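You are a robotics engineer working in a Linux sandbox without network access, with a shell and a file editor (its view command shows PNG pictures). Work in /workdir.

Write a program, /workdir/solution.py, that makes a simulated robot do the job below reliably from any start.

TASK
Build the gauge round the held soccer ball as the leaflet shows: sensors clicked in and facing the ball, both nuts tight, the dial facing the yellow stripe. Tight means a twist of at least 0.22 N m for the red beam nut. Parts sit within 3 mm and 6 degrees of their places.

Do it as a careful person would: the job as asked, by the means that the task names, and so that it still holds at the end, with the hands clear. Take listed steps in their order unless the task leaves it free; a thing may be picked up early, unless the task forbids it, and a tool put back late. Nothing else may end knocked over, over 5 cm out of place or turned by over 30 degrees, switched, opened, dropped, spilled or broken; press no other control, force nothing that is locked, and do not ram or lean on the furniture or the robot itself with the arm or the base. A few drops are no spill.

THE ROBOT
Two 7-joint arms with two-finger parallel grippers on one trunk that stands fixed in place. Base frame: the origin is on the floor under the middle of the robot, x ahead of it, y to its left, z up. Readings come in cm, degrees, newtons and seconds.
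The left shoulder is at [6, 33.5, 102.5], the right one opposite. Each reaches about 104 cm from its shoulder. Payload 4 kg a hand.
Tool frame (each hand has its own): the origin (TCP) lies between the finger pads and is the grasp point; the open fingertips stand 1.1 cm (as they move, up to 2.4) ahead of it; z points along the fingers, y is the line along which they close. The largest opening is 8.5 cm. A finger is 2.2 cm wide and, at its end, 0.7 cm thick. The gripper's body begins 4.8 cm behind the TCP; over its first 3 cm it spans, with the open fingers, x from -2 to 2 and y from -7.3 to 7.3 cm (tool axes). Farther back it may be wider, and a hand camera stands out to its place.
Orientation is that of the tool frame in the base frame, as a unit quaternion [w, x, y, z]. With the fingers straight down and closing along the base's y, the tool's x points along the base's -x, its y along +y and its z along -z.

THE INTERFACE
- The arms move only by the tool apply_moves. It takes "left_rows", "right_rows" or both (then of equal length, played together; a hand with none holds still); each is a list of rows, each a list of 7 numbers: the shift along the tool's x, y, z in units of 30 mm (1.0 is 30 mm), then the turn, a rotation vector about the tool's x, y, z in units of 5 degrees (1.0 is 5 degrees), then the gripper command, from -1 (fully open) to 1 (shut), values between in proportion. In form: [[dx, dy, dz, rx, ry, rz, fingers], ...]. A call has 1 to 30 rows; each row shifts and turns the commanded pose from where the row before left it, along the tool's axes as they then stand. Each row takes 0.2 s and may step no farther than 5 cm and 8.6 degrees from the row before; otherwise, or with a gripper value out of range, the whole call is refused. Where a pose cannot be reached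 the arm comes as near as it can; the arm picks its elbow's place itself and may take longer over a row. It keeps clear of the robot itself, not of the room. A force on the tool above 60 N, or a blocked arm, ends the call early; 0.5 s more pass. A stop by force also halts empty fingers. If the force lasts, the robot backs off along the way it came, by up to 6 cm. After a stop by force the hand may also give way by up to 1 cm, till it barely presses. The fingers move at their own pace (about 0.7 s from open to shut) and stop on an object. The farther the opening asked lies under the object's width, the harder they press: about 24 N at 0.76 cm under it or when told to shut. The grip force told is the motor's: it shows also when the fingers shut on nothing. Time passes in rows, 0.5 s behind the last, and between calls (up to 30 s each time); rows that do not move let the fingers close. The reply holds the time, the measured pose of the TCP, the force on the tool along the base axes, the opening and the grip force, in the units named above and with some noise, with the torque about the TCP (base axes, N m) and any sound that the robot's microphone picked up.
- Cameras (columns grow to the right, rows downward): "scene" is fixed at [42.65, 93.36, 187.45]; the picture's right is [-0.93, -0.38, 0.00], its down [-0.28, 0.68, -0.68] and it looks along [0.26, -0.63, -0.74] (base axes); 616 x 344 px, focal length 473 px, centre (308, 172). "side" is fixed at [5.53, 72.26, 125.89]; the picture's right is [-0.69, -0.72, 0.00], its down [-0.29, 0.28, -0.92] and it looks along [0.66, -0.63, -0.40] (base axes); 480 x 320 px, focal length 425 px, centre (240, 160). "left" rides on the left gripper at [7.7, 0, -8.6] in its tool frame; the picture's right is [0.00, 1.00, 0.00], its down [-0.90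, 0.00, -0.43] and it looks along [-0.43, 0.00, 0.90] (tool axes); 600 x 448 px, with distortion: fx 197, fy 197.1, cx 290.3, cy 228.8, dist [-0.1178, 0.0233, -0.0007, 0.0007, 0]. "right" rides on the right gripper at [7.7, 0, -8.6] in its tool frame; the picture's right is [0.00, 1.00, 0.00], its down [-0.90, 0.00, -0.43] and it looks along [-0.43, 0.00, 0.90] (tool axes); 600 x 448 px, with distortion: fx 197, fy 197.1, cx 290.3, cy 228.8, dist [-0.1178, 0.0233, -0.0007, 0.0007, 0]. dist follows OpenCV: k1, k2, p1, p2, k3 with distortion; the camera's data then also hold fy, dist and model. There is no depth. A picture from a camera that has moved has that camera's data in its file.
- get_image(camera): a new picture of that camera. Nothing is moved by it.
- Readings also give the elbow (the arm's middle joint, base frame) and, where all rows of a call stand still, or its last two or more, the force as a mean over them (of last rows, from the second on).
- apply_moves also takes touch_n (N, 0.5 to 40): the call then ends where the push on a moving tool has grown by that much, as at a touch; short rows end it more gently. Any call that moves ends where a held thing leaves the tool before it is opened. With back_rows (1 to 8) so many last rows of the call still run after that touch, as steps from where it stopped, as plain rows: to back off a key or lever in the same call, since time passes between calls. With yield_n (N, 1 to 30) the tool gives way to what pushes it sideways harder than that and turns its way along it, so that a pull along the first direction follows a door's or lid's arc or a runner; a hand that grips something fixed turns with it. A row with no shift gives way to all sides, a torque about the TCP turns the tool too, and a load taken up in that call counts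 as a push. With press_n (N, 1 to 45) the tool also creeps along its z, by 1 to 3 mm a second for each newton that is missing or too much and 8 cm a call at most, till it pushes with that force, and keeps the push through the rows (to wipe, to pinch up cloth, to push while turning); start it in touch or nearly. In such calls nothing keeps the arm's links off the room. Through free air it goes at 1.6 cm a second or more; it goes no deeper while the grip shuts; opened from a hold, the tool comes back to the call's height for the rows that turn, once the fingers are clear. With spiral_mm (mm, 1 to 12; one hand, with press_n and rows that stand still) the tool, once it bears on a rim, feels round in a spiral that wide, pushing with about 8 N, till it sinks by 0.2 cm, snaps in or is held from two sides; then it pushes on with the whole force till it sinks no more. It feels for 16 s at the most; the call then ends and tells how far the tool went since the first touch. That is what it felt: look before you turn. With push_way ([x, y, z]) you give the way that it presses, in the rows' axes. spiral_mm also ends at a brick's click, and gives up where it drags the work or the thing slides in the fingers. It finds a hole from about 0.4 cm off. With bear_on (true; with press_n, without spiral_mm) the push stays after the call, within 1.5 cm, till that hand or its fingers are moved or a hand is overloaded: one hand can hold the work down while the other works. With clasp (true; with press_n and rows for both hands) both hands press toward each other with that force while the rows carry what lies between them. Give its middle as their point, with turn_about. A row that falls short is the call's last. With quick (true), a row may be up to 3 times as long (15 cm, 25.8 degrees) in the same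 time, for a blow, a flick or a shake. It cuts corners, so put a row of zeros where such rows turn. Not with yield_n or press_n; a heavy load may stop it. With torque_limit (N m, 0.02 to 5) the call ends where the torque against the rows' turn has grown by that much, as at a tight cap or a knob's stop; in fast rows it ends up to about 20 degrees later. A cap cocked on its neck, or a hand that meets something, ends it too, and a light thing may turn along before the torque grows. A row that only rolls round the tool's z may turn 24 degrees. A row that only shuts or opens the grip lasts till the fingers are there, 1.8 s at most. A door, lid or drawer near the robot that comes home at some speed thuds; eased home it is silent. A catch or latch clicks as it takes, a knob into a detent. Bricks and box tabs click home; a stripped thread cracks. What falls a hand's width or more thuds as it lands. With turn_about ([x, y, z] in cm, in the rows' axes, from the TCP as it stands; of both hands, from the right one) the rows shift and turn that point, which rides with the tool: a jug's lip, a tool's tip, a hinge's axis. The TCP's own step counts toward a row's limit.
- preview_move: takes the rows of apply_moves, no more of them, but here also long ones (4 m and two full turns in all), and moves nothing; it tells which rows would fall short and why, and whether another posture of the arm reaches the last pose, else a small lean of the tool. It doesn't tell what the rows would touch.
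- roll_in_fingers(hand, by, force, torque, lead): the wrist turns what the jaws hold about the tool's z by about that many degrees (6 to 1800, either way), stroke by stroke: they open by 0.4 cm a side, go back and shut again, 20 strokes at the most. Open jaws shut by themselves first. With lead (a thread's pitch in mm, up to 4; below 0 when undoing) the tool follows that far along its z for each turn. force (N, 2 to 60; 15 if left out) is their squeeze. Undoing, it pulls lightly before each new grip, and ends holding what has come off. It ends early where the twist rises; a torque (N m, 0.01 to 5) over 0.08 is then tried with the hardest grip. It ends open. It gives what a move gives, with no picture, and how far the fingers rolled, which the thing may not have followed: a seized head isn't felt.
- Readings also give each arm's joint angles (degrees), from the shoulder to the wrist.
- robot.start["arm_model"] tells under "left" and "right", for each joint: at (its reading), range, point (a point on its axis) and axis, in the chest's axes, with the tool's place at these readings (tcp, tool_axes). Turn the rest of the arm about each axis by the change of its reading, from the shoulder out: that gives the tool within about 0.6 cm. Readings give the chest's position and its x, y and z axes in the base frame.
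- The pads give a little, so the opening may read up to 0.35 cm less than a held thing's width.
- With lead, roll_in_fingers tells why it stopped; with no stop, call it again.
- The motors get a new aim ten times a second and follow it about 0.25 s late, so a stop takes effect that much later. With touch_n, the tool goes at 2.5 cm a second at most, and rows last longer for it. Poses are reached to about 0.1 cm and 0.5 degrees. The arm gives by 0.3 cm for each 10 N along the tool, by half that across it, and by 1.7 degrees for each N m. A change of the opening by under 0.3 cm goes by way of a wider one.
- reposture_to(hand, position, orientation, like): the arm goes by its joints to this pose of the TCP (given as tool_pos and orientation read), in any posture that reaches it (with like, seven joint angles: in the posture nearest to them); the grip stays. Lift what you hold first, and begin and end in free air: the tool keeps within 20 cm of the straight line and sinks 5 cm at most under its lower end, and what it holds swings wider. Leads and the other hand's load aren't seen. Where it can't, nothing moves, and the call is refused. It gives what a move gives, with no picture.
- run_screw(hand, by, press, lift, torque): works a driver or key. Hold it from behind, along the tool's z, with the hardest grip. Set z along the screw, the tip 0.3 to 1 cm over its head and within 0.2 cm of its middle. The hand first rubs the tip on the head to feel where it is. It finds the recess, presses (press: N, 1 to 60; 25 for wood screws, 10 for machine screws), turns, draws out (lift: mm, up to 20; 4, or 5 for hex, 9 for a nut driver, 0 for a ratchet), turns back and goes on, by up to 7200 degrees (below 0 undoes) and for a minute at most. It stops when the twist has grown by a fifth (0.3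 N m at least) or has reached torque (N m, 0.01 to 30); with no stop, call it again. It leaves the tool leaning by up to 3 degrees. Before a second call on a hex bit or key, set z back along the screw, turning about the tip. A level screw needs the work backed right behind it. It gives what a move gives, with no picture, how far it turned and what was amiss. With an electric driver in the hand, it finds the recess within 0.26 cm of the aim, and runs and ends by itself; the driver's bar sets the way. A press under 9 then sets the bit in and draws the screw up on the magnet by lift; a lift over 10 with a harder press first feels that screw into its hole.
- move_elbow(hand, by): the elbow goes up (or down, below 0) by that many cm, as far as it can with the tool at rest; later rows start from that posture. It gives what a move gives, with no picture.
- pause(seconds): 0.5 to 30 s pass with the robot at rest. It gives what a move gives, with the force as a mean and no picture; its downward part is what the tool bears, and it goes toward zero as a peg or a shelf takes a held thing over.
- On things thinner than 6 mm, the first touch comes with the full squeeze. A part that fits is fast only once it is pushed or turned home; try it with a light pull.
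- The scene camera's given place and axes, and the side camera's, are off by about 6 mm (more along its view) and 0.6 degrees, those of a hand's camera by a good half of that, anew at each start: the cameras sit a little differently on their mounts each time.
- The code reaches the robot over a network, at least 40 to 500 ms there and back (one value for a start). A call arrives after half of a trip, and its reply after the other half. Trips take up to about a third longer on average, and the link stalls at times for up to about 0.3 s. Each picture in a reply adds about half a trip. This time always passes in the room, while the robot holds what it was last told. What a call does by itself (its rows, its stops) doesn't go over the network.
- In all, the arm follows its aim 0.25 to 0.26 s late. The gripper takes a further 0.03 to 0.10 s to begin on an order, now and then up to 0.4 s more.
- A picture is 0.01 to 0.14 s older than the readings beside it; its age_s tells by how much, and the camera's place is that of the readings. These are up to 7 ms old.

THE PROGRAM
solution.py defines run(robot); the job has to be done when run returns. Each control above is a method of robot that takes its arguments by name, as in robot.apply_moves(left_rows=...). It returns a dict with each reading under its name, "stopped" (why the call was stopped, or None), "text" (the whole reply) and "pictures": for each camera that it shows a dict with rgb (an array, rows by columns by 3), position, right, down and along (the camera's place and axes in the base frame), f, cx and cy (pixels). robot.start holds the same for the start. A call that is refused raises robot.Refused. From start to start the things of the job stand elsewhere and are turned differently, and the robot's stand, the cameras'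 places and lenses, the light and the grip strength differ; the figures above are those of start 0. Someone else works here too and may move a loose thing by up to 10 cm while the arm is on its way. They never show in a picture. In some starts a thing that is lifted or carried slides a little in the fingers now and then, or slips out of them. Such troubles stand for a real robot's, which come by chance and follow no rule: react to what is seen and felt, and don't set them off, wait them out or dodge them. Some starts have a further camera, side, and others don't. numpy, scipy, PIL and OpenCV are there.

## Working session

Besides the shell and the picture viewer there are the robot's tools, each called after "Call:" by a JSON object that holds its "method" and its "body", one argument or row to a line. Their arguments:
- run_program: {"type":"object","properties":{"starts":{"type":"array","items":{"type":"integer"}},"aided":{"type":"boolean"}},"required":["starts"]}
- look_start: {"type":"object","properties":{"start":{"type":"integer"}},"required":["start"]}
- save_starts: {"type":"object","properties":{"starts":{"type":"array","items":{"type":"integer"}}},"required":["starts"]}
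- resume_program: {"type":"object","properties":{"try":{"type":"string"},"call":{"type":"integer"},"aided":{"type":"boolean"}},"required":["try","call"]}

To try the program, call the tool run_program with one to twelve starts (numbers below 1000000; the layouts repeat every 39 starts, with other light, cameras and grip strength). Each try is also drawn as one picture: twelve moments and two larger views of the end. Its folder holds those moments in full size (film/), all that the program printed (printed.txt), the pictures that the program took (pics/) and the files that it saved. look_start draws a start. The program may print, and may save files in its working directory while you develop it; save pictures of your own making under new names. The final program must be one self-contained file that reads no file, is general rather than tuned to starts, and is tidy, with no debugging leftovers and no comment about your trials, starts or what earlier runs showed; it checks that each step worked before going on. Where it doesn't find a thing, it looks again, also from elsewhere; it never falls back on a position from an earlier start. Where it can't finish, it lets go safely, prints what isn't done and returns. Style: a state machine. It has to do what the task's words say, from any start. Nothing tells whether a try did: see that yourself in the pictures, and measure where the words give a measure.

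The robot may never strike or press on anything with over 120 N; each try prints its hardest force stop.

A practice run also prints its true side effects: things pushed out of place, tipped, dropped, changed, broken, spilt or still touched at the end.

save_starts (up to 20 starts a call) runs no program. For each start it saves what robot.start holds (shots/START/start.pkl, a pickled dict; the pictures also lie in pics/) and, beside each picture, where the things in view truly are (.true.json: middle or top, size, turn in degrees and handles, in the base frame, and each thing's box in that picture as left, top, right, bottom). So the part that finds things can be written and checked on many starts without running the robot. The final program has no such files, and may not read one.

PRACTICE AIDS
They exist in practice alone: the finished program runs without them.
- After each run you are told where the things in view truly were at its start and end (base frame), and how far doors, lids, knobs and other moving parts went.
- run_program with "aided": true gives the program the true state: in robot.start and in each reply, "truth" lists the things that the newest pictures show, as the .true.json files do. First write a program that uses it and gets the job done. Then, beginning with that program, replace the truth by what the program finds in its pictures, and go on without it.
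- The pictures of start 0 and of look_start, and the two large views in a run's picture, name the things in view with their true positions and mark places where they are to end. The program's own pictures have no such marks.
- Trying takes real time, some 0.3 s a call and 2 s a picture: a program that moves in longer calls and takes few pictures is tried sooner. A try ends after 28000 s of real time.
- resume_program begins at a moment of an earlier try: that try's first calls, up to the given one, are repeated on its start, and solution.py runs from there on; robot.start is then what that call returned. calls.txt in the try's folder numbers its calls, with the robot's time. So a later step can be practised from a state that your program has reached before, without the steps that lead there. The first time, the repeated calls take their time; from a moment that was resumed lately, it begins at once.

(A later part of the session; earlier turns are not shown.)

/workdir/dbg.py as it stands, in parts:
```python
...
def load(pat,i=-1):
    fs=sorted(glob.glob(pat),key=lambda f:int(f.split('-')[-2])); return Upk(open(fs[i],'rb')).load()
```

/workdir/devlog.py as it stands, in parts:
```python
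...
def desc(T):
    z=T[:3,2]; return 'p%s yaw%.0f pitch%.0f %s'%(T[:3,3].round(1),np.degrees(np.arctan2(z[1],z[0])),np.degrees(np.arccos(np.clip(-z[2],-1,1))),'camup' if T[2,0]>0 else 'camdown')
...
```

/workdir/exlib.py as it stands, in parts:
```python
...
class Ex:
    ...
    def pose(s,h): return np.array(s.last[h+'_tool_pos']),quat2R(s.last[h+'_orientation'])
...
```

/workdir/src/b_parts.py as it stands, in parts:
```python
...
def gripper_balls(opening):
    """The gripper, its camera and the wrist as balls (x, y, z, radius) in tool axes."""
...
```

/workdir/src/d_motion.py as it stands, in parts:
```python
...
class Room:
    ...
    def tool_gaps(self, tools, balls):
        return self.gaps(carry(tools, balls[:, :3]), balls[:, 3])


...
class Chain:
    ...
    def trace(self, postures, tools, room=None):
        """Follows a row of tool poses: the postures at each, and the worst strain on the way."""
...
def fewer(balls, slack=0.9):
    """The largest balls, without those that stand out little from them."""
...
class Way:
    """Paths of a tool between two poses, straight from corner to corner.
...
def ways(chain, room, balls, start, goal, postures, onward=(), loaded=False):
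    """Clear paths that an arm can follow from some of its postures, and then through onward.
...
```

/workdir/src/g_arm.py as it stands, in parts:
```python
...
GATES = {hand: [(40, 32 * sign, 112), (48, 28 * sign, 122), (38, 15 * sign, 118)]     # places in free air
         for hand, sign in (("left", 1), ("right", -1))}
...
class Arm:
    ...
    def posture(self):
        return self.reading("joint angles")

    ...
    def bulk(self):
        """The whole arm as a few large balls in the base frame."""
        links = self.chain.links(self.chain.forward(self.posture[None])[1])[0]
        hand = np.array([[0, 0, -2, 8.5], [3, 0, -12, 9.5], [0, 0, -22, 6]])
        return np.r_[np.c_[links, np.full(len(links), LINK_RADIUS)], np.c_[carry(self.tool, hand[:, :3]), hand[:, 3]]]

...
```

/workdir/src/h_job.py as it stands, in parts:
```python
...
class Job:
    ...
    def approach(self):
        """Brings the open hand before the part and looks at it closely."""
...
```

```bash
cd /workdir; cat src/c_vision.py src/f_finding.py
```

```text
# --------------------------------------------------------------------------- pictures

GRID = 3    # masks are worked out for every third pixel


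def camera_pose(picture):
    pose = np.eye(4)
    axes = np.array([picture["right"], picture["down"], picture["along"]], float).T
    pose[:3, :3] = Rotation.from_matrix(axes).as_matrix()
    pose[:3, 3] = picture["position"]
    return pose


def read_pixels(image, pixels):
    """The image's values at pixel places of any array shape (rows, columns, 2)."""
    pixels = pixels.astype(np.float32)
    return cv2.remap(image, pixels[..., 0], pixels[..., 1], cv2.INTER_LINEAR, borderMode=cv2.BORDER_REPLICATE)


class View:
    """A hand camera's picture, with the tool's pose and opening when it was taken."""

    def __init__(self, picture, lens, opening):
        self.lens, self.opening = lens, opening
        self.tool = camera_pose(picture) @ inverse(lens.given)
        self.rgb = np.asarray(picture["rgb"], np.float32)
        self.smooth = cv2.GaussianBlur(self.rgb, (0, 0), 0.6)
        self.gripper = Solids(gripper_boxes(opening))
        self.maps = {}

    @property
    def camera(self):
        return self.tool @ self.lens.mount

    def project(self, points):
        """Pixels of points in the base frame, and which of them fall in the picture."""
        return self.lens.project(carry(inverse(self.camera), points))

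    def in_plain_sight(self, points, blockers=None, ball=None):
        """Which points are in the picture and behind neither gripper, blockers nor ball."""
        eye = self.camera[:3, 3]
        seen = self.project(points)[1]
        seen &= ~self.gripper.hide(carry(inverse(self.tool), points), self.lens.mount[:3, 3], 0.12)
        if blockers is not None:
            seen &= ~blockers.hide(points, eye, 0.0)
        if ball is not None:
            way = eye - points
            share = np.clip(((ball - points) * way).sum(1) / (way * way).sum(1), 0, 1)
            seen &= np.linalg.norm(points + way * share[:, None] - ball, axis=1) > BALL_RADIUS + 0.2
        return seen

    def on_level(self, pixels, height):
        """Where the rays through pixels come down to a height."""
        rays = self.lens.rays(pixels) @ self.camera[:3, :3].T
        eye = self.camera[:3, 3]
        return eye + rays * ((height - eye[2]) / np.minimum(rays[:, 2], -1e-3))[:, None]

    def open_pixels(self, boxes=(), ball=None):
        """1 where a pixel shows neither the gripper nor one of the boxes nor the ball."""
        rays, eye = self.lens.grid, self.lens.mount[:3, 3]
        hidden = self.gripper.hide(eye + 200 * rays @ self.lens.mount[:3, :3].T, eye, 0.15)
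        rays, eye = rays @ self.camera[:3, :3].T, self.camera[:3, 3]
        for solid in boxes:
            way = solid[0][:3, 3] - eye
            near = rays @ way > math.sqrt(max(way @ way - solid[1] @ solid[1], 0))
            hidden[near] |= Solids([solid]).hide(eye + 200 * rays[near], eye, 0.0)
        if ball is not None:
            hidden |= rays @ (ball - eye) > math.sqrt(max((ball - eye) @ (ball - eye) - BALL_RADIUS ** 2, 0))
        hidden = hidden.reshape(-1, len(range(1, self.lens.size[0], GRID))).astype(np.uint8)
        hidden = cv2.dilate(cv2.resize(hidden, None, fx=GRID, fy=GRID, interpolation=cv2.INTER_NEAREST), np.ones((3, 3)))
        shown = np.zeros(self.rgb.shape[:2], np.float32)
        height, width = np.minimum(shown.shape, hidden.shape) - 3
        shown[3:height, 3:width] = 1 - hidden[3:height, 3:width]
        return shown

    def tints(self):
        """Per pixel: log brightness, redness and yellowness."""
        logs = np.log(cv2.GaussianBlur(self.rgb, (0, 0), 0.9) + 6)
        return np.dstack([logs.mean(2), logs[..., 0] - logs[..., 1], logs[..., 1] - logs[..., 2]])

    def likeness(self, colour):
        """Per pixel, from 0 to 1, how well it matches a colour, judged against the bench's wood."""
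        if colour not in self.maps:
            light, red, yellow = np.moveaxis(self.tints() - self.lens.wood, 2, 0)
            self.maps[colour] = COLOURS[colour](light, red, yellow).astype(np.float32)
        return self.maps[colour]


COLOURS = {
    "blue": lambda light, red, yellow: ramp(-red - yellow, 0.75, 1.15),
    "orange": lambda light, red, yellow: ramp(red, 0.15, 0.33) * ramp(yellow - 0.3 * red, -0.2, -0.02),
    "red": lambda light, red, yellow: ramp(red, 0.12, 0.3) * ramp(0.3 * red - yellow, 0.15, 0.35),
    "yellow": lambda light, red, yellow: ramp(yellow - red, 0.12, 0.32) * ramp(-red, -0.3, -0.15),
    "grey": lambda light, red, yellow: ramp(-red - yellow, 0.2, 0.45) * ramp(red + yellow, -1.2, -0.9),
    "black": lambda light, red, yellow: ramp(-light, 0.5, 1.0),
    "black and white": lambda light, red, yellow: np.maximum(ramp(-light, 0.5, 1.0), ramp(-red - yellow, 0.25, 0.45)),
}


class Lens:
    """A hand camera: its optics, its place on the gripper and the colour that it gives wood."""

    def __init__(self, picture, tool):
        self.given = inverse(tool) @ camera_pose(picture)
        self.mount = self.given
        self.focal = np.array([picture["f"], picture.get("fy", picture["f"])], float)
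        self.centre = np.array([picture["cx"], picture["cy"]], float)
        self.distortion = np.array(picture.get("dist", np.zeros(5)), float)
        self.size = np.array(np.shape(picture["rgb"])[1::-1])
        self.wood = None
        columns, rows = np.meshgrid(*(np.arange(1, size, GRID) for size in self.size))
        self.grid = self.rays(np.c_[columns.ravel(), rows.ravel()])

    def rays(self, pixels):
        matrix = np.array([[self.focal[0], 0, self.centre[0]], [0, self.focal[1], self.centre[1]], [0, 0, 1]])
        flat = cv2.undistortPointsIter(pixels[:, None].astype(float), matrix, self.distortion, None, None,
                                       (cv2.TERM_CRITERIA_COUNT, 25, 0))[:, 0]
        return unit(np.c_[flat, np.ones(len(flat))])

    def project(self, points):
        k1, k2, p1, p2, k3 = self.distortion
        depth = np.maximum(points[..., 2], 0.1)
        x, y = points[..., 0] / depth, points[..., 1] / depth
        r2 = np.minimum(x * x + y * y, 9)
        gain = 1 + r2 * (k1 + r2 * (k2 + r2 * k3))
        pixels = np.stack([x * gain + 2 * p1 * x * y + p2 * (r2 + 2 * x * x),
                           y * gain + 2 * p2 * x * y + p1 * (r2 + 2 * y * y)], -1) * self.focal + self.centre
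        u, v = pixels[..., 0], pixels[..., 1]
        return pixels, (depth > 1) & (u > 5) & (v > 5) & (u < self.size[0] - 6) & (v < self.size[1] - 6)


# --------------------------------------------------------------------------- fitting edges

def visible_edges(shape, eye):
    """Which edge samples show from the eye, given in the shape's own axes."""
    toward = unit(eye - shape.points)
    a, b = (shape.normals_a * toward).sum(1), (shape.normals_b * toward).sum(1)
    silhouette = a * b < 0
    crease = (shape.kinds != Shape.ROUND) & (np.minimum(a, b) > 0.2)
    shown = np.flatnonzero(silhouette | crease)
    own = Solids(shape.boxes)
    touching = (own.distances(shape.points[shown]) < 0.03).sum(0)
    return shown[~own.hide(shape.points[shown], eye, -0.04) & ((touching < 2) | silhouette[shown])]


def nearest_edges(image, pixels, normals, reach):
    """Along each normal, the offset to the most telling edge within reach, and its contrast."""
    offsets = np.arange(-reach - 1.5, reach + 1.6, 0.5)
    line = pixels[:, None] + offsets[None, :, None] * normals[:, None]
    side = (normals[:, ::-1] * [-1.2, 1.2])[:, None]
    profile = sum(read_pixels(image, line + k * side) for k in (-1, 0, 1)) / 3
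    slope = np.linalg.norm(profile[:, 4:] - profile[:, :-4], axis=2)
    left, middle, right = slope[:, :-2], slope[:, 1:-1], slope[:, 2:]
    places = offsets[3:-3]
    merit = np.sqrt(middle) * ((middle >= left) & (middle > right)) * np.exp(-0.5 * (places / (0.8 * reach)) ** 2)
    best = merit.argmax(1)
    rows = np.arange(len(best))
    left, middle, right = left[rows, best], middle[rows, best], right[rows, best]
    fine = 0.25 * (left - right) / np.minimum(left - 2 * middle + right, -1e-6)
    return places[best] + np.clip(fine, -0.25, 0.25), middle * (merit[rows, best] > 0)


class Sighting:
    """One shape in one view. place(values) gives the shape's pose, mount(values) the camera's."""

    def __init__(self, view, shape, place, blockers=None, ball=None, mount=None):
        self.view, self.shape, self.place = view, shape, place
        self.blockers, self.ball = blockers, ball
        self.mount = mount or (lambda values: view.lens.mount)

    def pixels(self, values, points):
        to_camera = inverse(self.view.tool @ self.mount(values)) @ self.place(values)
        return self.view.lens.project(carry(to_camera, points))[0]

    def pick(self, values):
        pose = self.place(values)
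        shown = visible_edges(self.shape, carry(inverse(pose), self.view.camera[:3, 3]))
        return shown[self.view.in_plain_sight(carry(pose, self.shape.points[shown]), self.blockers, self.ball)]

    def measure(self, values, reach):
        shown = self.pick(values)
        self.points = self.shape.points[shown]
        self.found = self.normals = np.zeros((0, 2))
        self.weights = np.zeros(0)
        if len(shown):
            pixels = self.pixels(values, self.points)
            along = unit(self.pixels(values, self.points + 0.05 * self.shape.tangents[shown]) - pixels)
            self.normals = along[:, ::-1] * [-1, 1]
            offsets, contrast = nearest_edges(self.view.smooth, pixels, self.normals, reach)
            self.found = pixels + offsets[:, None] * self.normals
            self.weights = ramp(contrast, 4, 22)

    def misses(self, values):
        return ((self.pixels(values, self.points) - self.found) * self.normals).sum(1)


class PadSighting(Sighting):
    """The camera's own open fingers in one view."""

    def __init__(self, view, mount):
        super().__init__(view, PADS, lambda values: view.tool, mount=mount)

    def pick(self, values):
        return np.arange(len(PADS.points))


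class Fit:
    """Moves values until the sightings' edges lie on the pictures' edges.

    spread tells how far each value may be from zero. Afterwards, support is the share of edge
    samples that lie on an edge, count their number and doubt each value's standard error.
    """

    def __init__(self, sightings, spread, values=None, reaches=(4, 3, 2, 2)):
        spread = np.asarray(spread, float)
        values = np.zeros(len(spread)) if values is None else np.array(values, float)

        def misses(at):
            return np.concatenate([sighting.misses(at) for sighting in sightings])

        for reach in reaches:
            for sighting in sightings:
                sighting.measure(values, reach)
            contrast = np.concatenate([sighting.weights for sighting in sightings])
            miss = misses(values)
            slopes = np.array([(misses(values + step) - miss) / 0.01 for step in np.eye(len(values)) * 0.01]).T
            step = np.zeros(len(values))
            for scale in (0.5, 0.35, 0.25, 0.25):
                weights = contrast / (1 + ((miss + slopes @ step) / (scale * reach)) ** 2) ** 2
                normal = slopes.T @ (slopes * weights[:, None]) + np.diag(spread ** -2)
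                step = -np.linalg.solve(normal, slopes.T @ (weights * miss) + values / spread ** 2)
            values = values + step
        good = (np.abs(miss + slopes @ step) < 1.0) & (contrast > 0.15)
        self.values, self.count = values, int(good.sum())
        self.support = self.count / max(len(good), 1)
        self.doubt = np.sqrt(np.diag(np.linalg.inv(normal)))


# --------------------------------------------------------------------------- finding things


def on_bench(points, margin=0.0):
    x, y = points[..., 0], points[..., 1]
    return (x > BENCH_FRONT + margin) & (x < BENCH_BACK + 10) & (y > BENCH_RIGHT + margin) & (y < BENCH_LEFT - margin)


def wood_tint(views):
    """The bench's colour in one camera: the warmer half of what lies where the bench is."""
    samples = []
    for view in views:
        rows, columns = (index[::40] for index in np.nonzero(view.open_pixels()))
        samples.append(view.tints()[rows, columns][on_bench(view.on_level(np.c_[columns, rows], BENCH_TOP), 2)])
    samples = np.concatenate(samples)
    warmth = samples[:, 1] + samples[:, 2]
    return np.median(samples[warmth > np.median(warmth)], 0)


def tint_at(views, colour, points):
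    """The mean likeness to a colour of what the views show at some points."""
    values = [read_pixels(view.likeness(colour), view.project(points)[0][None])[0, view.in_plain_sight(points)]
              for view in views]
    return np.concatenate(values + [[0.0]]).mean()


def find_stripe(views):
    """The base's rough pose from its yellow stripe, or None."""
    top = BENCH_TOP + PLATE_THICKNESS
    points = np.concatenate([view.on_level(np.argwhere(view.likeness("yellow") * view.open_pixels() > 0.5)[:, ::-1], top)
                             for view in views if (view.likeness("yellow") > 0.5).any()] + [np.zeros((0, 3))])
    points = np.unique(np.round(points[on_bench(points), :2] * 4), axis=0) / 4
    if len(points) < 60:
        return None
    pairs = points[DICE.integers(len(points), size=(300, 2))]
    across = unit(pairs[:, 0] - pairs[:, 1])[:, ::-1] * [1, -1]
    near = np.abs(((points - pairs[:, :1]) * across[:, None]).sum(2)) < 0.7
    points = points[near[(near.sum(1) * across.any(1)).argmax()]]
    way = np.linalg.svd(points - points.mean(0), full_matrices=False)[2][0]
    places = np.sort((points - points.mean(0)) @ way)
    start = places[(np.searchsorted(places, places + 40.5) - np.arange(len(places))).argmax()]
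    end = places[places < start + 40.5][-1]
    if end - start < 37:
        return None
    middle = shift(*(points.mean(0) + way * (start + end) / 2), top) @ turn(z=math.degrees(math.atan2(way[1], way[0])))
    plate = np.array([[-3.5, y, 0] for y in (-21, -14, -12, 12, 14, 21)])
    return max((middle @ turn(z=side) @ shift(5.5) for side in (90, -90)),
               key=lambda pose: tint_at(views, "grey", carry(pose, plate)))


def resemblance(view, shown, kind, poses, reach):
    """For each pose, summed over its edges in sight: how well they show, and their number.

    An edge counts for its contrast, a silhouette also for the part's colour ending there.
    reach is in pixels to either side.
    """
    shape, some, eye = kind.shape, kind.coarse, view.camera[:3, 3]
    eyes = np.einsum("nij,ni->nj", poses[:, :3, :3], eye - poses[:, :3, 3])
    toward = unit(eyes[:, None] - shape.points[some])
    a, b = (toward * shape.normals_a[some]).sum(2), (toward * shape.normals_b[some]).sum(2)
    pose, edge = np.nonzero((a * b < 0) | ((np.minimum(a, b) > 0.2) & (shape.kinds[some] == Shape.OUTLINE)))
    silhouette, sample = (a * b < 0)[pose, edge], some[edge]
    out = np.cross(shape.tangents[sample], toward[pose, edge])
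    out *= np.sign((out * (shape.normals_a + shape.normals_b)[sample]).sum(1) + 1e-9)[:, None]
    to_camera = (inverse(view.camera) @ poses)[pose]
    points = np.einsum("nij,nj->ni", to_camera[:, :3, :3], shape.points[sample]) + to_camera[:, :3, 3]
    pixels, inside = view.lens.project(points)
    step = reach * unit(view.lens.project(points + 0.05 * np.einsum("nij,nj->ni", to_camera[:, :3, :3], out))[0] - pixels)

    def read(image, side):
        columns, rows = np.clip(np.round(pixels + side * step), 0, view.lens.size - 1).astype(int).T
        return image[rows, columns]

    likeness = view.likeness(kind.colour)
    weight = inside * read(shown, 1) * read(shown, -1)
    contrast = ramp(np.linalg.norm(read(view.smooth, 1) - read(view.smooth, -1), axis=1), 8, 40)
    colour = read(likeness, -1) - 0.7 * read(likeness, 1)
    merit = np.where(silhouette, 0.3 * contrast + 0.7 * colour, contrast * 0.8)
    sums, counts = np.bincount(pose, weight * merit, len(poses)), np.bincount(pose, weight, len(poses))
    pixels, inside = view.project(carry(poses, shape.telltales[:, :3]))
    columns, rows = np.moveaxis(np.clip(np.round(pixels), 0, view.lens.size - 1).astype(int), -1, 0)
    weight = 3 * inside * shown[rows, columns]
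    return sums + (weight * (0.3 + (likeness[rows, columns] - 0.5) * shape.telltales[:, 3])).sum(1), counts + weight.sum(1)


def jostle(poses, pivot, frame, spread):
    """Each pose moved by chance along the frame's axes and turned about its pivot."""
    steps = DICE.normal(size=(len(poses), 6)) * spread
    turns = Rotation.from_rotvec(steps[:, 3:] @ frame[:3, :3].T, degrees=True).as_matrix()
    pivots, moved = carry(poses, pivot[None])[:, 0], poses.copy()
    moved[:, :3, :3] = turns @ poses[:, :3, :3]
    moved[:, :3, 3] = pivots + steps[:, :3] @ frame[:3, :3].T - moved[:, :3, :3] @ pivot
    return moved


class Freedom:
    """How far a part's pose may be off, along and about a frame's axes, round a pivot in the part."""

    def __init__(self, spread, pivot, frame=np.eye(4)):
        self.spread, self.pivot, self.frame = np.array(spread, float), np.asarray(pivot, float), frame

    def mover(self, pose):
        at = self.frame.copy()
        at[:3, 3] = carry(pose, self.pivot)
        rest = inverse(at) @ pose
        return lambda values: at @ nudge(values[:6]) @ rest


def lying(kind):
    """The freedom of a part that rests on something level."""
    size = np.linalg.norm(np.ptp(kind.shape.points, axis=0))
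    return Freedom([0.7, 0.7, 0.02, 0.1, 0.1, min(20, 90 / size)], kind.middle)


class Match:
    """A part's pose that fits some views, and how sure it is."""

    def __init__(self, pose, fit, score):
        self.pose, self.support, self.count, self.doubt, self.score = pose, fit.support, fit.count, fit.doubt, score
        self.merit = (self.support + score) / 2

    @property
    def sure(self):
        return self.count >= 25 and self.support > 0.4 and self.merit > 0.5


class Search:
    """Looks for one kind of part in some views; boxes and the ball are known things in them."""

    def __init__(self, views, kind, boxes, ball):
        self.views, self.kind, self.ball = views, kind, ball
        self.blockers = Solids(boxes) if boxes else None
        self.boxes, self.shown = boxes, [view.open_pixels() for view in views]

    def scores(self, poses, reach):
        sums, counts = np.sum([resemblance(view, shown, self.kind, poses, reach)
                               for view, shown in zip(self.views, self.shown)], 0)
        return sums / (counts + 8)

    def scatter(self, rests, count):
        """Poses by chance that put some bit of the part where its colour shows."""
        poses = [np.zeros((0, 4, 4))]
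        for view, shown in zip(self.views, self.shown):
            pixels = np.argwhere(view.likeness(self.kind.colour) * shown > 0.6)[:, ::-1]
            pixels = pixels[on_bench(view.on_level(pixels, BENCH_TOP + 2), -2)] if len(pixels) else pixels
            if len(pixels) > 20:
                laid = np.array(spins(2))[DICE.integers(180, size=count)] @ np.array(rests)[DICE.integers(len(rests), size=count)]
                bits = self.kind.shape.points[DICE.integers(len(self.kind.shape.points), size=count)]
                bits = np.einsum("nij,nj->ni", laid[:, :3, :3], 0.7 * bits + 0.3 * self.kind.middle) + laid[:, :3, 3]
                laid[:, :2, 3] += (view.on_level(DICE.choice(pixels, count), bits[:, 2]) - bits)[:, :2]
                poses.append(laid[on_bench(carry(laid, self.kind.middle[None])[:, 0])])
        return np.concatenate(poses)

    def breed(self, poses, freedom, families=6):
        """Improves the best few unlike poses by trial, from coarse to fine."""
        scores, heads = self.scores(poses, 4), []
        middles = carry(poses, self.kind.middle[None])[:, 0]
        while len(heads) < families and scores.max(initial=0) > 0.15:
            best = scores.argmax()
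            heads.append(poses[best])
            turned = np.abs(poses[:, :3, :3] - poses[best, :3, :3]).max((1, 2)) > 0.5
            scores[(np.linalg.norm(middles - middles[best], axis=1) < 2) & ~turned] = 0
        heads = np.reshape(heads, (-1, 4, 4))
        for scale, reach in ((1, 4), (0.7, 3), (0.4, 3), (0.25, 2), (0.12, 1.5)):
            if len(heads):
                young = jostle(np.repeat(heads, 60, 0), freedom.pivot, freedom.frame, freedom.spread * scale)
                young[::60] = heads
                heads = young[self.scores(young, reach).reshape(-1, 60).argmax(1) + 60 * np.arange(len(heads))]
        return heads

    def fit(self, pose, freedom, reaches=(3, 2, 2)):
        place = freedom.mover(pose)
        fit = Fit([Sighting(view, self.kind.shape, place, self.blockers, self.ball) for view in self.views],
                  freedom.spread, reaches=reaches)
        pose = place(fit.values)
        return Match(pose, fit, self.scores(pose[None], 2)[0])

    def best_of(self, poses, freedom, most=4):
        order = np.argsort(-self.scores(poses, 2))[:most] if len(poses) else []
        return max((self.fit(poses[i], freedom) for i in order), key=lambda match: match.merit, default=None)

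    def near(self, pose, freedom):
        """The part where it is thought to be, or as far from there as its freedom lets it be."""
        match = self.fit(pose, freedom, (4, 3, 2, 2))
        if match.sure and match.support > 0.85:
            return match
        tries = jostle(np.tile(pose, (500, 1, 1)), freedom.pivot, freedom.frame, freedom.spread)
        other = self.best_of(self.breed(tries, Freedom(freedom.spread / 2, freedom.pivot, freedom.frame), 2), freedom)
        return other if other and other.merit > match.merit + 0.03 else match

    def anywhere(self, rests):
        """The best match among the part's poses at rest, wherever on the bench it is."""
        freedom, self.shown = lying(self.kind), [view.open_pixels(self.boxes, self.ball) for view in self.views]
        heads = self.breed(self.scatter(rests, 2400 // len(self.views)), freedom, 10)
        if not len(heads):
            return None
        best = heads[self.scores(heads, 2).argmax()]
        middle = carry(best, self.kind.middle)[:2]
        others = np.array([shift(*middle) @ spin @ rest for rest in rests for spin in spins(15)]
                          + [shift(*middle) @ turn(z=180) @ shift(*-middle) @ best])
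        heads = np.concatenate([best[None], self.breed(others, freedom)])
        return max((self.fit(pose, freedom) for pose in heads), key=lambda match: match.merit + 0.04 * match.pose[2, 2])
```

```bash
cd /workdir; cat devhead.py devlog.py fake.py dbg.py ed.py lg.py sm.py dev.py; tail -30 f1.txt
```

```text
import sys,os,glob,json,pickle,re
sys.path.insert(0,'/workdir')
from devlog import *
def true_parts(things):
    out=[]
    for t in things:
        c=t['centre']; n=t['name']; y=t['yaw']; z0,z1=t['foot_top_z']; T=shift(c[0],c[1],z0)@turn(z=y)
        if n=='profile post': out.append((POST,shift(*c)@turn(z=y)@turn(x=-t['tilt'])@shift(z=-15.3)))
        if n=='square spacer': out.append((SPACER,T))
        if n=='sensor carrier': out.append((CARRIER,T@shift(-1.8)))
        if n=='gauge beam': out.append((BEAM,T))
        if n=='gauge bush': out.append((BUSH,T@shift(z=1.4)))
        if n=='red beam nut': out.append((NUT,T))
        if n=='distance sensor': out.append((SENSOR,T@shift(z=1.0)))
        if n=='dial gauge': out.append((DIAL,T@turn(z=90)@shift(z=3.6)))
    return out


class Pk(pickle.Pickler):
    def persistent_id(s,o):
        if o is DEV.robot: return 'robot'
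        if isinstance(o,Kind): return 'g:'+o.name.upper()
        if isinstance(o,type) and globals().get(o.__name__) is o and o.__module__==Job.__module__: return 'g:'+o.__name__
class Upk(pickle.Unpickler):
    def persistent_load(s,i): return DEV.robot if i=='robot' else globals()[i[2:]]
class Dev:
    stop_after=None; script=None; at=None; then=None; robot=None; resumed=None
    def begin(s,job,state):
        if s.resumed: state=getattr(job,s.then or s.resumed)
        if s.script: s.script(job); return getattr(job,s.then) if s.then else None
        return state
    def make(s,robot):
        st=robot.start; s.robot=robot
        s.start=int(re.findall(r'start(\d+)',os.getcwd())[-1])
        if st['time']==0: return Job(robot)
        best=None
        for f in glob.glob('/workdir/runs/*_start%d*/st_*.pkl'%s.start):
            n,t,k,name=os.path.basename(f)[3:-4].split('-')
            if float(t)<=st['time']+.01 and (s.at is None or name==s.at):
                key=(float(t),f.split('/')[-2],-int(k))
                if best is None or key>best[0]: best=(key,f,name,int(n))
        job=Upk(open(best[1],'rb')).load(); s.resumed=best[2]; LOG.n=best[3]; LOG.t=st['time']
        job.arms['left'].readings.update(st); LOG('RESUMED',best[1],st['time'])
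        if best[0][0]<st['time']-.05:
            for a in job.arms.values(): a.aimed=a.tool
        return job
    k=0
    def enter(s,job,state):
        LOG.tag='%s/%s'%(job.step.name if job.step else '',state.__name__); LOG('==',LOG.tag,'n',LOG.n,'cpu %.0f'%time.process_time())
        s.k+=1
        if True:
            r=job.arms['left'].readings; r.pop('pictures',None)
            Pk(open('st_%d-%.1f-%d-%s.pkl'%(LOG.n,LOG.t,s.k,state.__name__),'wb')).dump(job)
        if state.__name__=='next_step':
            if s.stop_after is not None and sum(t.part is not None for t in job.steps)>=s.stop_after: raise Done()
    def fill(s,job):
        import tools
        T=true_parts(tools.truth(s.start%39))
        for K,p in T:
            next(q for q in job.parts if q.kind is K and q.pose is None).pose=p
            if K is DIAL: job.block=p@turn(z=-90)@shift(-6.1)
    def match(s,name,m,pose,kind,frame=None):
        F=np.eye(4) if frame is None else frame.copy()
        if frame is None: F[:3,3]=carry(pose,kind.middle)
        tr=''
        if s.truth:
            c=carry(m.pose,CENTRE[kind.name]); T=[t for t in s.truth if t['name']==NAMES[kind.name]]
            if T:
                t=min(T,key=lambda t:np.linalg.norm(t['centre']-c)); tr='ERR %s tilt %s/%.0f'%((c-t['centre']).round(2),t.get('tilt'),lean(m.pose))
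                if frame is not None: tr+=' prior %s'%(carry(pose,CENTRE[kind.name])-t['centre']).round(2)
        LOG('  match',name,six(inverse(F)@m.pose@inverse(pose)@F),'sup %.2f n %d sc %.2f'%(m.support,m.count,m.score),tr)
        pickle.dump(dict(pose=m.pose,prior=pose),open('m%04d.pkl'%LOG.n,'wb'))
    def predict(s,arm,rows): s.q=arm.chain.trace(arm.posture[None],rows)[0][-1,0]
    def compare(s,arm):
        if np.abs(s.q-arm.posture).max()>6: LOG('  posture off',s.q.round(),arm.posture.round())
    @property
    def truth(s):
        t=LOG.truth
        return t['things'] if isinstance(t,dict) and 'things' in t else t
NAMES=dict(post='profile post',spacer='square spacer',carrier='sensor carrier',beam='gauge beam',bush='gauge bush',nut='red beam nut',sensor='distance sensor',dial='dial gauge')
CENTRE={k:np.array(v,float) for k,v in dict(post=(0,0,15.3),spacer=(0,0,3),carrier=(1.8,0,1.3),beam=(0,0,.8),bush=(0,0,-.2),nut=(0,0,.9),sensor=(0,0,1.1),dial=(0,0,2.3)).items()}
class Done(Exception): pass
DEV=Dev()
import pickle,time,os,re
import numpy as np
from scipy.spatial.transform import Rotation
np.set_printoptions(precision=2,suppress=True,linewidth=250)
class Log:
    def __init__(s): s.f=None; s.n=0; s.pics=0; s.t=0; s.tag=''; s.truth=None
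    def __call__(s,*a):
        if s.f is None: s.f=open('log.txt' if '/runs/' in os.getcwd() else '/dev/stdout','a')
        print(*[('%.2f'%x if isinstance(x,float) else x) for x in a],file=s.f,flush=True)
    def call(s,arm,control,k,o):
        s.n+=1; h=arm.hand; s.t=o['time']
        g={a:(np.round(b,2).tolist()) for a,b in k.items() if not a.endswith('rows') and a not in('hand','position','orientation','like','push_way','turn_about')}
        n=len(k.get(h+'_rows',[])); extra=[l for l in o['text'].split('\n') if not re.match(r'(time|left|right|chest|stopped|truth)',l)]
        s(f"  #{s.n} t{o['time']} {h[0]} {control[:5]}{n or ''} {g or ''} p{np.array(o[h+'_tool_pos'])} F{o.get(h+'_mean force',o[h+'_wrist_force'])} T{o[h+'_wrist_torque']} w{o[h+'_gripper_width']}/{o[h+'_grasp_force']}",(o['stopped'] or '').replace('the commanded pose','cp')[:170],'|'.join(extra)[:300])
    def picture(s,arm,p,o={}):
        s.truth=o.get('truth')
        s.n+=1; s.pics+=1
        q={k:v for k,v in p.items() if k!='rgb'}
        import cv2
        cv2.imwrite(f'p{s.n:04d}.png',np.asarray(p['rgb'])[...,::-1])
        pickle.dump(dict(pic=q,hand=arm.hand,opening=arm.opening,given=arm.lens.given,mount=arm.lens.mount,wood=arm.lens.wood,held=arm.held,tag=s.tag,truth=s.truth),open(f'p{s.n:04d}.pkl','wb'))
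        s(f"  #{s.n} picture {arm.hand}")
LOG=Log()
def desc(T):
    z=T[:3,2]; return 'p%s yaw%.0f pitch%.0f %s'%(T[:3,3].round(1),np.degrees(np.arctan2(z[1],z[0])),np.degrees(np.arccos(np.clip(-z[2],-1,1))),'camup' if T[2,0]>0 else 'camdown')
def six(T): return '%s%s'%(T[:3,3].round(2),np.degrees(Rotation.from_matrix(T[:3,:3]).as_rotvec()).round(1))
"""kinematic stand-in to catch crashes offline"""
import sys,pickle,os,time,numpy as np
os.makedirs('/tmp/f_start%s'%sys.argv[1],exist_ok=True); os.chdir('/tmp/f_start%s'%sys.argv[1])
sys.path.insert(0,'/workdir')
import solution as S
class Robot:
    class Refused(Exception): pass
    def __init__(s,n):
        s.start=pickle.load(open(f'/workdir/shots/{n}/start.pkl','rb')); s.r=dict(s.start); s.t=0
        s.C={h:S.Chain(s.start,h) for h in S.HANDS}; s.q={h:np.array(s.start[h+'_joint angles']) for h in S.HANDS}; s.w={h:8.54 for h in S.HANDS}
    def reply(s):
        o={'stopped':None,'text':'','time':round(s.t,1)}
        for h in S.HANDS:
            T=s.C[h].forward(s.q[h][None])[0][0]; x,y,z,w=S.Rotation.from_matrix(T[:3,:3]).as_quat()
            o.update({h+'_tool_pos':T[:3,3],h+'_orientation':[w,x,y,z],h+'_joint angles':s.q[h],h+'_gripper_width':s.w[h],h+'_wrist_force':[0,0,0],h+'_mean force':[0,0,0],h+'_wrist_torque':[0,0,0],h+'_grasp_force':0})
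        return o
    def reposture_to(s,hand,position,orientation,like):
        s.t+=1+np.abs(s.q[hand]-like).max()/20; s.q[hand]=np.array(like); return s.reply()
    def apply_moves(s,**k):
        for h in S.HANDS:
            T=s.C[h].forward(s.q[h][None])[0][0]
            for r in k.get(h+'_rows',[]):
                assert np.linalg.norm(r[:3])*3<5 and np.linalg.norm(r[3:6])*5<8.6,r
                T=T@S.nudge(np.r_[np.array(r[:3])*3,np.array(r[3:6])*5]); q,ok=s.C[h].follow(s.q[h][None],T); s.q[h]=q[0]; s.t+=.2
                if not ok[0] or not np.isfinite(s.C[h].strain(q)[0]): print('SHORT',q)
                s.w[h]=8.54*(1-r[6])/2 if r[6]<1 else job.move.width
        s.t+=.9; return s.reply()
    def get_image(s,camera):
        p=dict(s.start['pictures'][camera]); T=s.C[camera].forward(s.q[camera][None])[0][0]@job.arms[camera].lens.given
        p.update(position=T[:3,3],right=T[:3,0],down=T[:3,1],along=T[:3,2]); return {'pictures':{camera:p}}
class M:
    def __init__(s,p): s.pose=p; s.sure=True; s.support=s.score=s.merit=1; s.count=99; s.doubt=np.zeros(6)
S.Search.__init__=lambda *a,**k:None; S.Search.near=S.Search.fit=lambda s,p,f:M(p)
S.find_stripe=lambda v:S.shift(71.83,-9.81,75.2); S.Job.calibrate=lambda s,v:None; S.wood_tint=lambda v:np.zeros(3)
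S.LOG.picture=lambda *a:None; S.DEV.match=lambda *a:None
if len(sys.argv)>2: exec(sys.argv[2])
r=Robot(int(sys.argv[1])); job=S.DEV.make(r)
try: job.run()
except S.Done: pass
print('robot time',r.t,'cpu',time.process_time())
import sys,glob; sys.path.insert(0,'/workdir')
import solution as S
from solution import *
class R:
    class Refused(Exception): pass
DEV.robot=R()
def load(pat,i=-1):
    fs=sorted(glob.glob(pat),key=lambda f:int(f.split('-')[-2])); return Upk(open(fs[i],'rb')).load()
def sub(f,old,new,count=1):
    f='/workdir/'+f; s=open(f).read(); assert old in s,(f,old); open(f,'w').write(s.replace(old,new,count))
def cut(f,a,b,new):
    f='/workdir/'+f; s=open(f).read(); i=s.index(a); j=len(s) if b is None else s.index(b,i); open(f,'w').write(s[:i]+new+s[j:])
import sys,re
# lg.py run [from call] [to call] [all]
f=sys.argv[1]; a=int(sys.argv[2]) if len(sys.argv)>2 else 0; b=int(sys.argv[3]) if len(sys.argv)>3 else 1e9; n=0
for l in open(f'/workdir/runs/{f}/log.txt'):
    m=re.match(r'\s+#(\d+)',l)
    if m: n=int(m[1])
    if n<a or n>b: continue
    if len(sys.argv)<5 and ((' repos ' in l and 'stopped' not in l) or ' picture ' in l or l.startswith('==')): continue
    l=l.rstrip().replace("the force on the tool changed by as much as was asked; cp now lies on the row's line, as far along as the tool got",'TOUCH').replace('stopped in ','').replace(' (left hand)','').replace(' (right hand)','').replace('; cp is now the measured one','').replace("'",'').replace(', ',' ')
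    print(re.sub(r' +',' ',l)[:230])
# sm.py out run:n[:kind] ... : overlays of logged matches
import sys
from dev import *
ims=[];labs=[]
for a in sys.argv[2:]:
    run,n,*k=a.split(':'); n=int(n); v=load_view(run,n)
    K=globals()[(k[0] if k else v.d['tag'].split('/')[0].split()[-1]).upper()]
    m=pickle.load(open(f'runs/{run}/m{n:04d}.pkl','rb'))
    ims.append(show(v,K,m['pose'],size=420,pad=45)); labs.append(a+' '+v.d['tag'])
sheet(ims,min(3,len(ims)),sys.argv[1],labels=labs)
import sys,glob,os
from devlog import *
_src=''.join(open(f).read() for f in sorted(glob.glob('/workdir/src/[a-y]_*.py')))
exec(compile(_src,'/workdir/_all.py','exec'),globals())
open('/workdir/_all.py','w').write(_src)
from tools import *
def tool_of(o,h):
    q=o[h+'_orientation']; T=np.eye(4); T[:3,:3]=Rotation.from_quat([*q[1:],q[0]]).as_matrix(); T[:3,3]=o[h+'_tool_pos']; return T
def overlay(sightings,values,scale=3,pad=15,size=None,gam=0.75):
    v=sightings[0].view
    allp=np.concatenate([s.pixels(values,s.points) for s in sightings if len(s.points)])
    lo=np.maximum(allp.min(0)-pad,0).astype(int); hi=np.minimum(allp.max(0)+pad,v.lens.size).astype(int)
    if size: scale=size/max(hi-lo)
    im=cv2.resize((255*(v.rgb[lo[1]:hi[1],lo[0]:hi[0]]/255)**gam).astype(np.uint8),None,fx=scale,fy=scale,interpolation=cv2.INTER_CUBIC)
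    for s in sightings:
        if not len(s.points): continue
        m=s.misses(values)
        for p,e,w in zip(s.pixels(values,s.points),m,s.weights):
            q=(p-lo+0.5)*scale-0.5
            cv2.circle(im,(int(round(q[0])),int(round(q[1]))),1,(0,255,0) if abs(e)<0.6 and w>0.15 else ((255,0,0) if w>0.15 else (0,128,255)),-1)
    return im
class DimSighting(Sighting):
    """shape rebuilt from values"""
    def __init__(s,view,make,idx,place,**k):
        s.make,s.idx,s.cache=make,idx,{}
        super().__init__(view,None,place,**k)
    def shp(s,values):
        k=tuple(np.round(values[s.idx],6))
        if k not in s.cache: s.cache[k]=s.make(*k)
        return s.cache[k]
    def measure(s,values,reach):
        s.shape=s.shp(values); s.sel=s.pick(values); s.cur=None; Sighting.measure(s,values,reach)
    def misses(s,values):
        sh=s.shp(values); assert len(sh.points)==len(s.shape.points)
        return ((s.pixels(values,sh.points[s.sel])-s.found)*s.normals).sum(1)
class FixedShape(Shape):
    def __init__(s,n): super().__init__(); s.n=n
    def edge(s,a,b,*r):
        L=np.linalg.norm(np.subtract(a,b)); s.spacing=L/s.n; Shape.edge(s,a,b,*r)
def true_parts(things):
    out=[]
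    for t in things:
        c=t['centre']; n=t['name']; y=t['yaw']; z0,z1=t['foot_top_z']; T=shift(c[0],c[1],z0)@turn(z=y)
        if n=='profile post': out.append((POST,shift(*c)@turn(z=y)@turn(x=-t['tilt'])@shift(z=-15.3)))
        if n=='square spacer': out.append((SPACER,T))
        if n=='sensor carrier': out.append((CARRIER,T@shift(-1.8)))
        if n=='gauge beam': out.append((BEAM,T))
        if n=='gauge bush': out.append((BUSH,T@shift(z=1.4)))
        if n=='red beam nut': out.append((NUT,T))
        if n=='distance sensor': out.append((SENSOR,T@shift(z=1.0)))
        if n=='dial gauge': out.append((DIAL,T@turn(z=90)@shift(z=3.6)))
    return out

def load_view(run,n,lens=None):
    d=pickle.load(open(f'/workdir/runs/{run}/p{n:04d}.pkl','rb')); p=d['pic']; p['rgb']=cv2.imread(f'/workdir/runs/{run}/p{n:04d}.png')[...,::-1].copy()
    if lens is None:
        lens=Lens(p,camera_pose(p)@inverse(d['given'])); lens.mount=d['mount']; lens.wood=d['wood']
    v=View(p,lens,d['opening']); v.d=d; return v
def show(v,kind,pose,size=400,pad=20,**k):
    s=Sighting(v,kind.shape,lambda x:pose,**k); s.measure(None,2)
    return overlay([s],None,size=size,pad=pad) if len(s.points) else np.zeros((10,10,3),np.uint8)
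== right post/next_step n 19 cpu 9
== left post/plan n 19 cpu 9
plan True 0 left 3.51 0.28 p[67.6 23.9 76.9] yaw-27 pitch0 camup 4.80 -> p[70.4  7.7 87.2] yaw0 pitch90 camup 4.80
== left post/approach n 19 cpu 11
  #20 t57.0 l apply1  p[ 62.435 -27.305  87.215] F[0, 0, 0] T[0, 0, 0] w4.8/0  
  #21 t61.1 l apply16  p[67.602 23.902 84.902] F[0, 0, 0] T[0, 0, 0] w4.8/0  
== left post/pick n 21 cpu 12
  #22 t62.6 l apply3  p[67.602 23.901 82.502] F[0, 0, 0] T[0, 0, 0] w4.8/0  
  #23 t64.1 l apply3 {'touch_n': 6} p[67.601 23.901 76.901] F[0, 0, 0] T[0, 0, 0] w4.8/0  
  #24 t65.2 l apply1  p[67.601 23.901 76.901] F[0, 0, 0] T[0, 0, 0] w3.0/0  
== left post/bring n 24 cpu 12
  #25 t71.5 l apply27  p[70.43   7.691 95.201] F[0, 0, 0] T[0, 0, 0] w3.0/0  
== left post/put n 25 cpu 12
  #26 t72.6 l apply1  p[70.429  7.691 95.202] F[0, 0, 0] T[0, 0, 0] w3.0/0  
  #27 t75.7 l apply11 {'touch_n': 6} p[70.429  7.69  85.202] F[0, 0, 0] T[0, 0, 0] w3.0/0  
height -2.00
== left post/release n 27 cpu 12
  #28 t76.8 l apply1  p[70.429  7.69  85.202] F[0, 0, 0] T[0, 0, 0] w4.8/0  
  #29 t78.5 l apply4  p[62.43   7.691 85.202] F[0, 0, 0] T[0, 0, 0] w4.8/0  
== left post/inspect n 29 cpu 12
== left post/next_step n 29 cpu 12
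== right spacer/plan n 29 cpu 12
plan True 0 right 5.35 0.18 p[ 68.  -41.4  80.9] yaw-2 pitch50 camup 5.80 -> p[ 69.6 -27.3  87.1] yaw-0 pitch50 camup 5.80
== right spacer/approach n 29 cpu 15
  #30 t82.8 l apply17  p[ 40.  32. 112.] F[0, 0, 0] T[0, 0, 0] w4.8/0  
  #31 t86.5 l repos  p[ 40.  32. 112.] F[0, 0, 0] T[0, 0, 0] w4.8/0  
  #32 t88.0 l apply3  p[ 42.  38. 108.] F[0, 0, 0] T[0, 0, 0] w4.8/0  
  #33 t89.1 r apply1  p[ 41.996 -44.993 107.997] F[0, 0, 0] T[0, 0, 0] w5.8/0  
SETBACK the right arm finds no way to its next place
== right spacer/recover n 33 cpu 18
```

View /workdir/start0/pics/000_scene.png

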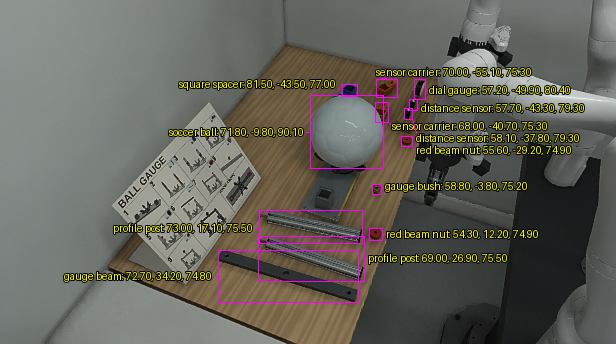

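```bash
cd /workdir; cat > t16.py <<'E'
from dbg import *
job=load('/tmp/f_start1/*approach.pkl')
arm=job.arm; take=job.move.take
job.arms['left'].readings['left_joint angles']
print(desc(arm.aimed),desc(take.back),desc(take.tool))
for p in job.parts: print(p.kind.name,p.pose[:3,3].round(1))
print(job.block[:3,3])
room=job.room()
balls=gripper_balls(5.8)
print(room.tool_gaps(np.array([take.back,take.tool]),balls), room.tool_gaps(np.array([take.back,take.tool]),fewer(balls)))
for gate in GATES['right']:
    after=take.back.copy(); after[:3,3]=gate
    w=Way(arm.chain,room,balls,after,take.back)
    rows=w.rows(); print(rows is None)
    if rows is not None:
        print(arm.chain.trace(job.move.postures,[*rows[::-1],after],room)[1])
print(job.move.postures, arm.posture)
E
python3 t16.py
```

```text
p[ 42. -45. 108.] yaw0 pitch25 camup p[ 61.9 -41.2  86.1] yaw-2 pitch50 camup p[ 68.  -41.4  80.9] yaw-2 pitch50 camup
post [ 71.8 -27.3  75.2]
post [71.8  7.7 75.2]
spacer [ 84.4 -35.1  74. ]
spacer [ 70.2 -41.5  74. ]
carrier [ 64.2 -35.6  74. ]
carrier [ 69.5 -52.7  74. ]
sensor [ 57.  -37.2  78.2]
sensor [ 56.8 -42.7  78.2]
beam [75.9 30.3 74. ]
nut [58.7 10.1 74. ]
nut [ 58.5 -29.2  74. ]
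bush [55.4 -8.  75.4]
dial [ 56.5 -49.3  78.2]
[ 56.82 -43.21  78.2 ]
[2.24 0.13] [2.24 0.13]
False
[0.52 0.53 0.41 0.42 0.27 0.45  inf 0.27 0.46  inf  inf  inf 0.41 0.26 0.43]
False
[0.16 0.17 0.17 0.17 0.28 0.17  inf 0.28 0.17  inf  inf  inf 0.27 0.27 0.28]
False
[0.24 0.17 0.17 0.17 0.29 0.28  inf 0.29 0.28  inf 0.19  inf 0.79 0.29 0.82]
[[  28.12   51.99   61.55  130.11   46.23  -59.31  -57.31]
 [  28.16   52.07   61.52  130.22 -133.92   59.43  122.78]
 [  34.11   63.52   76.38  130.27   49.44  -71.65  -70.17]
 [  34.12   63.6    76.32  130.39 -130.69   71.75  109.93]
 [ -13.18   36.36   -0.06  128.7    14.76  -35.42   -4.87]
 [  36.58   76.83   89.58  130.33   49.6   -85.09  -82.63]
 [  18.79   43.58   45.13  129.83   40.21  -49.37  -43.9 ]
 [ -30.81   39.47  -24.18  128.08   -4.36  -34.15   21.32]
 [  36.56   76.91   89.5   130.45 -130.51   85.18   97.47]
 [   4.75   37.95   24.39  129.35   30.08  -41.03  -26.97]
 [  18.88   43.66   45.13  129.93 -139.96   49.48  136.18]
 [   4.89   38.     24.41  129.44 -150.1    41.12  153.1 ]
 [ -52.39   55.51  -59.68  127.33  145.83   45.13 -114.  ]
 [ -44.09   46.39  -44.15  127.66  -21.89  -37.83   46.23]
 [ -52.48   55.61  -59.66  127.42  -34.01  -45.19   65.97]] [ -15.54   -6.48   10.72  111.6   167.83  -52.78 -148.04]
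```

```bash
cd /workdir; cat >> t16.py <<'E'
room=job.room(arm)
for gate in GATES['right']:
    after=take.back.copy(); after[:3,3]=gate
    before=arm.aimed.copy(); before[:3,3]=gate
    rows=Way(arm.chain,room,balls,after,take.back).rows()
    print('rows',rows is not None)
    if rows is None: continue
    trail,st=arm.chain.trace(job.move.postures,[*rows[::-1],after],room); print(st)
    for r,s in ways(arm.chain,room,balls,arm.aimed,before,arm.posture[None]): print('way',s)
print(job.arms['left'].bulk())
E
python3 t16.py | tail -28; grep -n "repos" f1.txt f0.txt | head -30; head -30 f1.txt
```

```text
 [  36.56   76.91   89.5   130.45 -130.51   85.18   97.47]
 [   4.75   37.95   24.39  129.35   30.08  -41.03  -26.97]
 [  18.88   43.66   45.13  129.93 -139.96   49.48  136.18]
 [   4.89   38.     24.41  129.44 -150.1    41.12  153.1 ]
 [ -52.39   55.51  -59.68  127.33  145.83   45.13 -114.  ]
 [ -44.09   46.39  -44.15  127.66  -21.89  -37.83   46.23]
 [ -52.48   55.61  -59.66  127.42  -34.01  -45.19   65.97]] [ -15.54   -6.48   10.72  111.6   167.83  -52.78 -148.04]
rows True
[0.44 0.45 0.41 0.42 0.52 0.48  inf 0.3  0.49  inf 0.25  inf  inf 0.3   inf]
way [inf]
rows True
[0.16 0.17 0.17 0.17 0.29 0.17  inf 0.29 0.17 0.27  inf 0.42 0.29 0.28 0.31]
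way [inf]
rows True
[0.5  0.17 0.17 0.17 0.3  0.17 0.28 0.29 0.17 0.29 0.27 0.29 0.21 0.21 0.85]
way [inf]
[[ 24.24  24.17 108.17   7.  ]
 [ 30.24  21.07 110.07   7.  ]
 [ 36.24  17.97 111.97   7.  ]
 [ 42.24  14.87 113.86   7.  ]
 [ 40.08  13.43 108.13   7.  ]
 [ 37.93  11.99 102.4    7.  ]
 [ 35.78  10.55  96.67   7.  ]
 [ 33.63   9.11  90.94   7.  ]
 [ 31.48   7.68  85.21   7.  ]
 [ 60.43   7.69  85.2    8.5 ]
 [ 50.43   7.69  88.2    9.5 ]
 [ 40.43   7.69  85.2    6.  ]]
f1.txt:57:  #31 t86.5 l repos  p[ 40.  32. 112.] F[0, 0, 0] T[0, 0, 0] w4.8/0  
f0.txt:7:  #6 t30.2 r repos  p[ 40. -32. 112.] F[0, 0, 0] T[0, 0, 0] w8.54/0  
f0.txt:19:  #13 t56.7 l repos  p[ 40.  32. 112.] F[0, 0, 0] T[0, 0, 0] w4.8/0  
f0.txt:42:  #26 t88.5 l repos  p[ 40.  32. 112.] F[0, 0, 0] T[0, 0, 0] w4.8/0  
f0.txt:106:  #60 t180.5 r repos  p[ 40. -32. 112.] F[0, 0, 0] T[0, 0, 0] w6.2/0  
f0.txt:129:  #73 t217.6 r repos  p[ 40. -32. 112.] F[0, 0, 0] T[0, 0, 0] w6.2/0  
f0.txt:172:  #96 t279.8 r repos  p[ 40. -32. 112.] F[0, 0, 0] T[0, 0, 0] w6.2/0  
right spacer: the right arm finds no way to its next place
robot time 89.09433061730516 cpu 18.166516326
3.8 r apply30  p[ 54.98 -44.95 104.98] F[0, 0, 0] T[0, 0, 0] w8.54/0  
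  #3 t16.5 r apply9  p[ 47.96 -13.97  98.  ] F[0, 0, 0] T[0, 0, 0] w8.54/0  
  #4 t18.6 r apply6  p[ 53.8  -21.78  88.2 ] F[0, 0, 0] T[0, 0, 0] w8.54/0  
  #5 t21.7 r apply11  p[ 69.82 -37.79  92.19] F[0, 0, 0] T[0, 0, 0] w8.54/0  
  #6 t24.2 l apply8  p[53.86  2.21 88.22] F[0, 0, 0] T[0, 0, 0] w8.54/0  
  #7 t27.3 l apply11  p[69.85 18.21 92.21] F[0, 0, 0] T[0, 0, 0] w8.54/0  
== /take_stock n 7 cpu 3
== /next_step n 7 cpu 3
== right post/plan n 7 cpu 3
plan True 0 left 4.44 0.06 p[70.5 17.1 76.9] yaw-20 pitch0 camup 4.80 -> p[ 70.4 -27.3  89.2] yaw-0 pitch90 camup 4.80
== right post/approach n 7 cpu 8
  #8 t31.0 r apply14  p[ 41.996 -44.993 107.997] F[0, 0, 0] T[0, 0, 0] w8.54/0  
  #9 t32.1 l apply1  p[69.849 18.206 92.212] F[0, 0, 0] T[0, 0, 0] w4.8/0  
  #10 t36.2 l apply16  p[70.524 17.152 84.91 ] F[0, 0, 0] T[0, 0, 0] w4.8/0  
== right post/pick n 10 cpu 8
  #11 t37.7 l apply3  p[70.52  17.148 82.507] F[0, 0, 0] T[0, 0, 0] w4.8/0  
  #12 t39.2 l apply3 {'touch_n': 6} p[70.518 17.146 76.905] F[0, 0, 0] T[0, 0, 0] w4.8/0  
  #13 t40.3 l apply1  p[70.518 17.146 76.905] F[0, 0, 0] T[0, 0, 0] w3.0/0  
== right post/bring n 13 cpu 8
  #14 t47.2 l apply30  p[ 67.423 -24.225 101.036] F[0, 0, 0] T[0, 0, 0] w3.0/0  
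  #15 t48.9 l apply4  p[ 70.439 -27.304  97.207] F[0, 0, 0] T[0, 0, 0] w3.0/0  
== right post/put n 15 cpu 8
  #16 t50.0 l apply1  p[ 70.432 -27.306  97.214] F[0, 0, 0] T[0, 0, 0] w3.0/0  
  #17 t53.1 l apply11 {'touch_n': 6} p[ 70.43  -27.307  87.212] F[0, 0, 0] T[0, 0, 0] w3.0/0  
height -2.00
== right post/release n 17 cpu 9
  #18 t54.2 l apply1  p[ 70.43  -27.307  87.212] F[0, 0, 0] T[0, 0, 0] w4.8/0  
  #19 t55.9 l apply4  p[ 62.435 -27.305  87.215] F[0, 0, 0] T[0, 0, 0] w4.8/0  
```

```bash
cd /workdir; ls runs; grep -rn -i "preview" runs/*/calls.txt | head -5; grep -rn -i "would\|fall short\|falls short" runs/*/log.txt runs/*/printed.txt | head; grep -n preview *.py | head
```

```text
003_start4
004_start0
005_start0
006_start0
006_start1
006_start2
006_start3
006_start4
006_start5
007_start0
008_start0
008_start1
008_start2
008_start3
009_start0
010_start0
011_start0
011_start1
011_start2
011_start3
runs/004_start0/calls.txt:2:2 3.5 s preview_move
runs/009_start0/calls.txt:30:30 91.3 s preview_move
```

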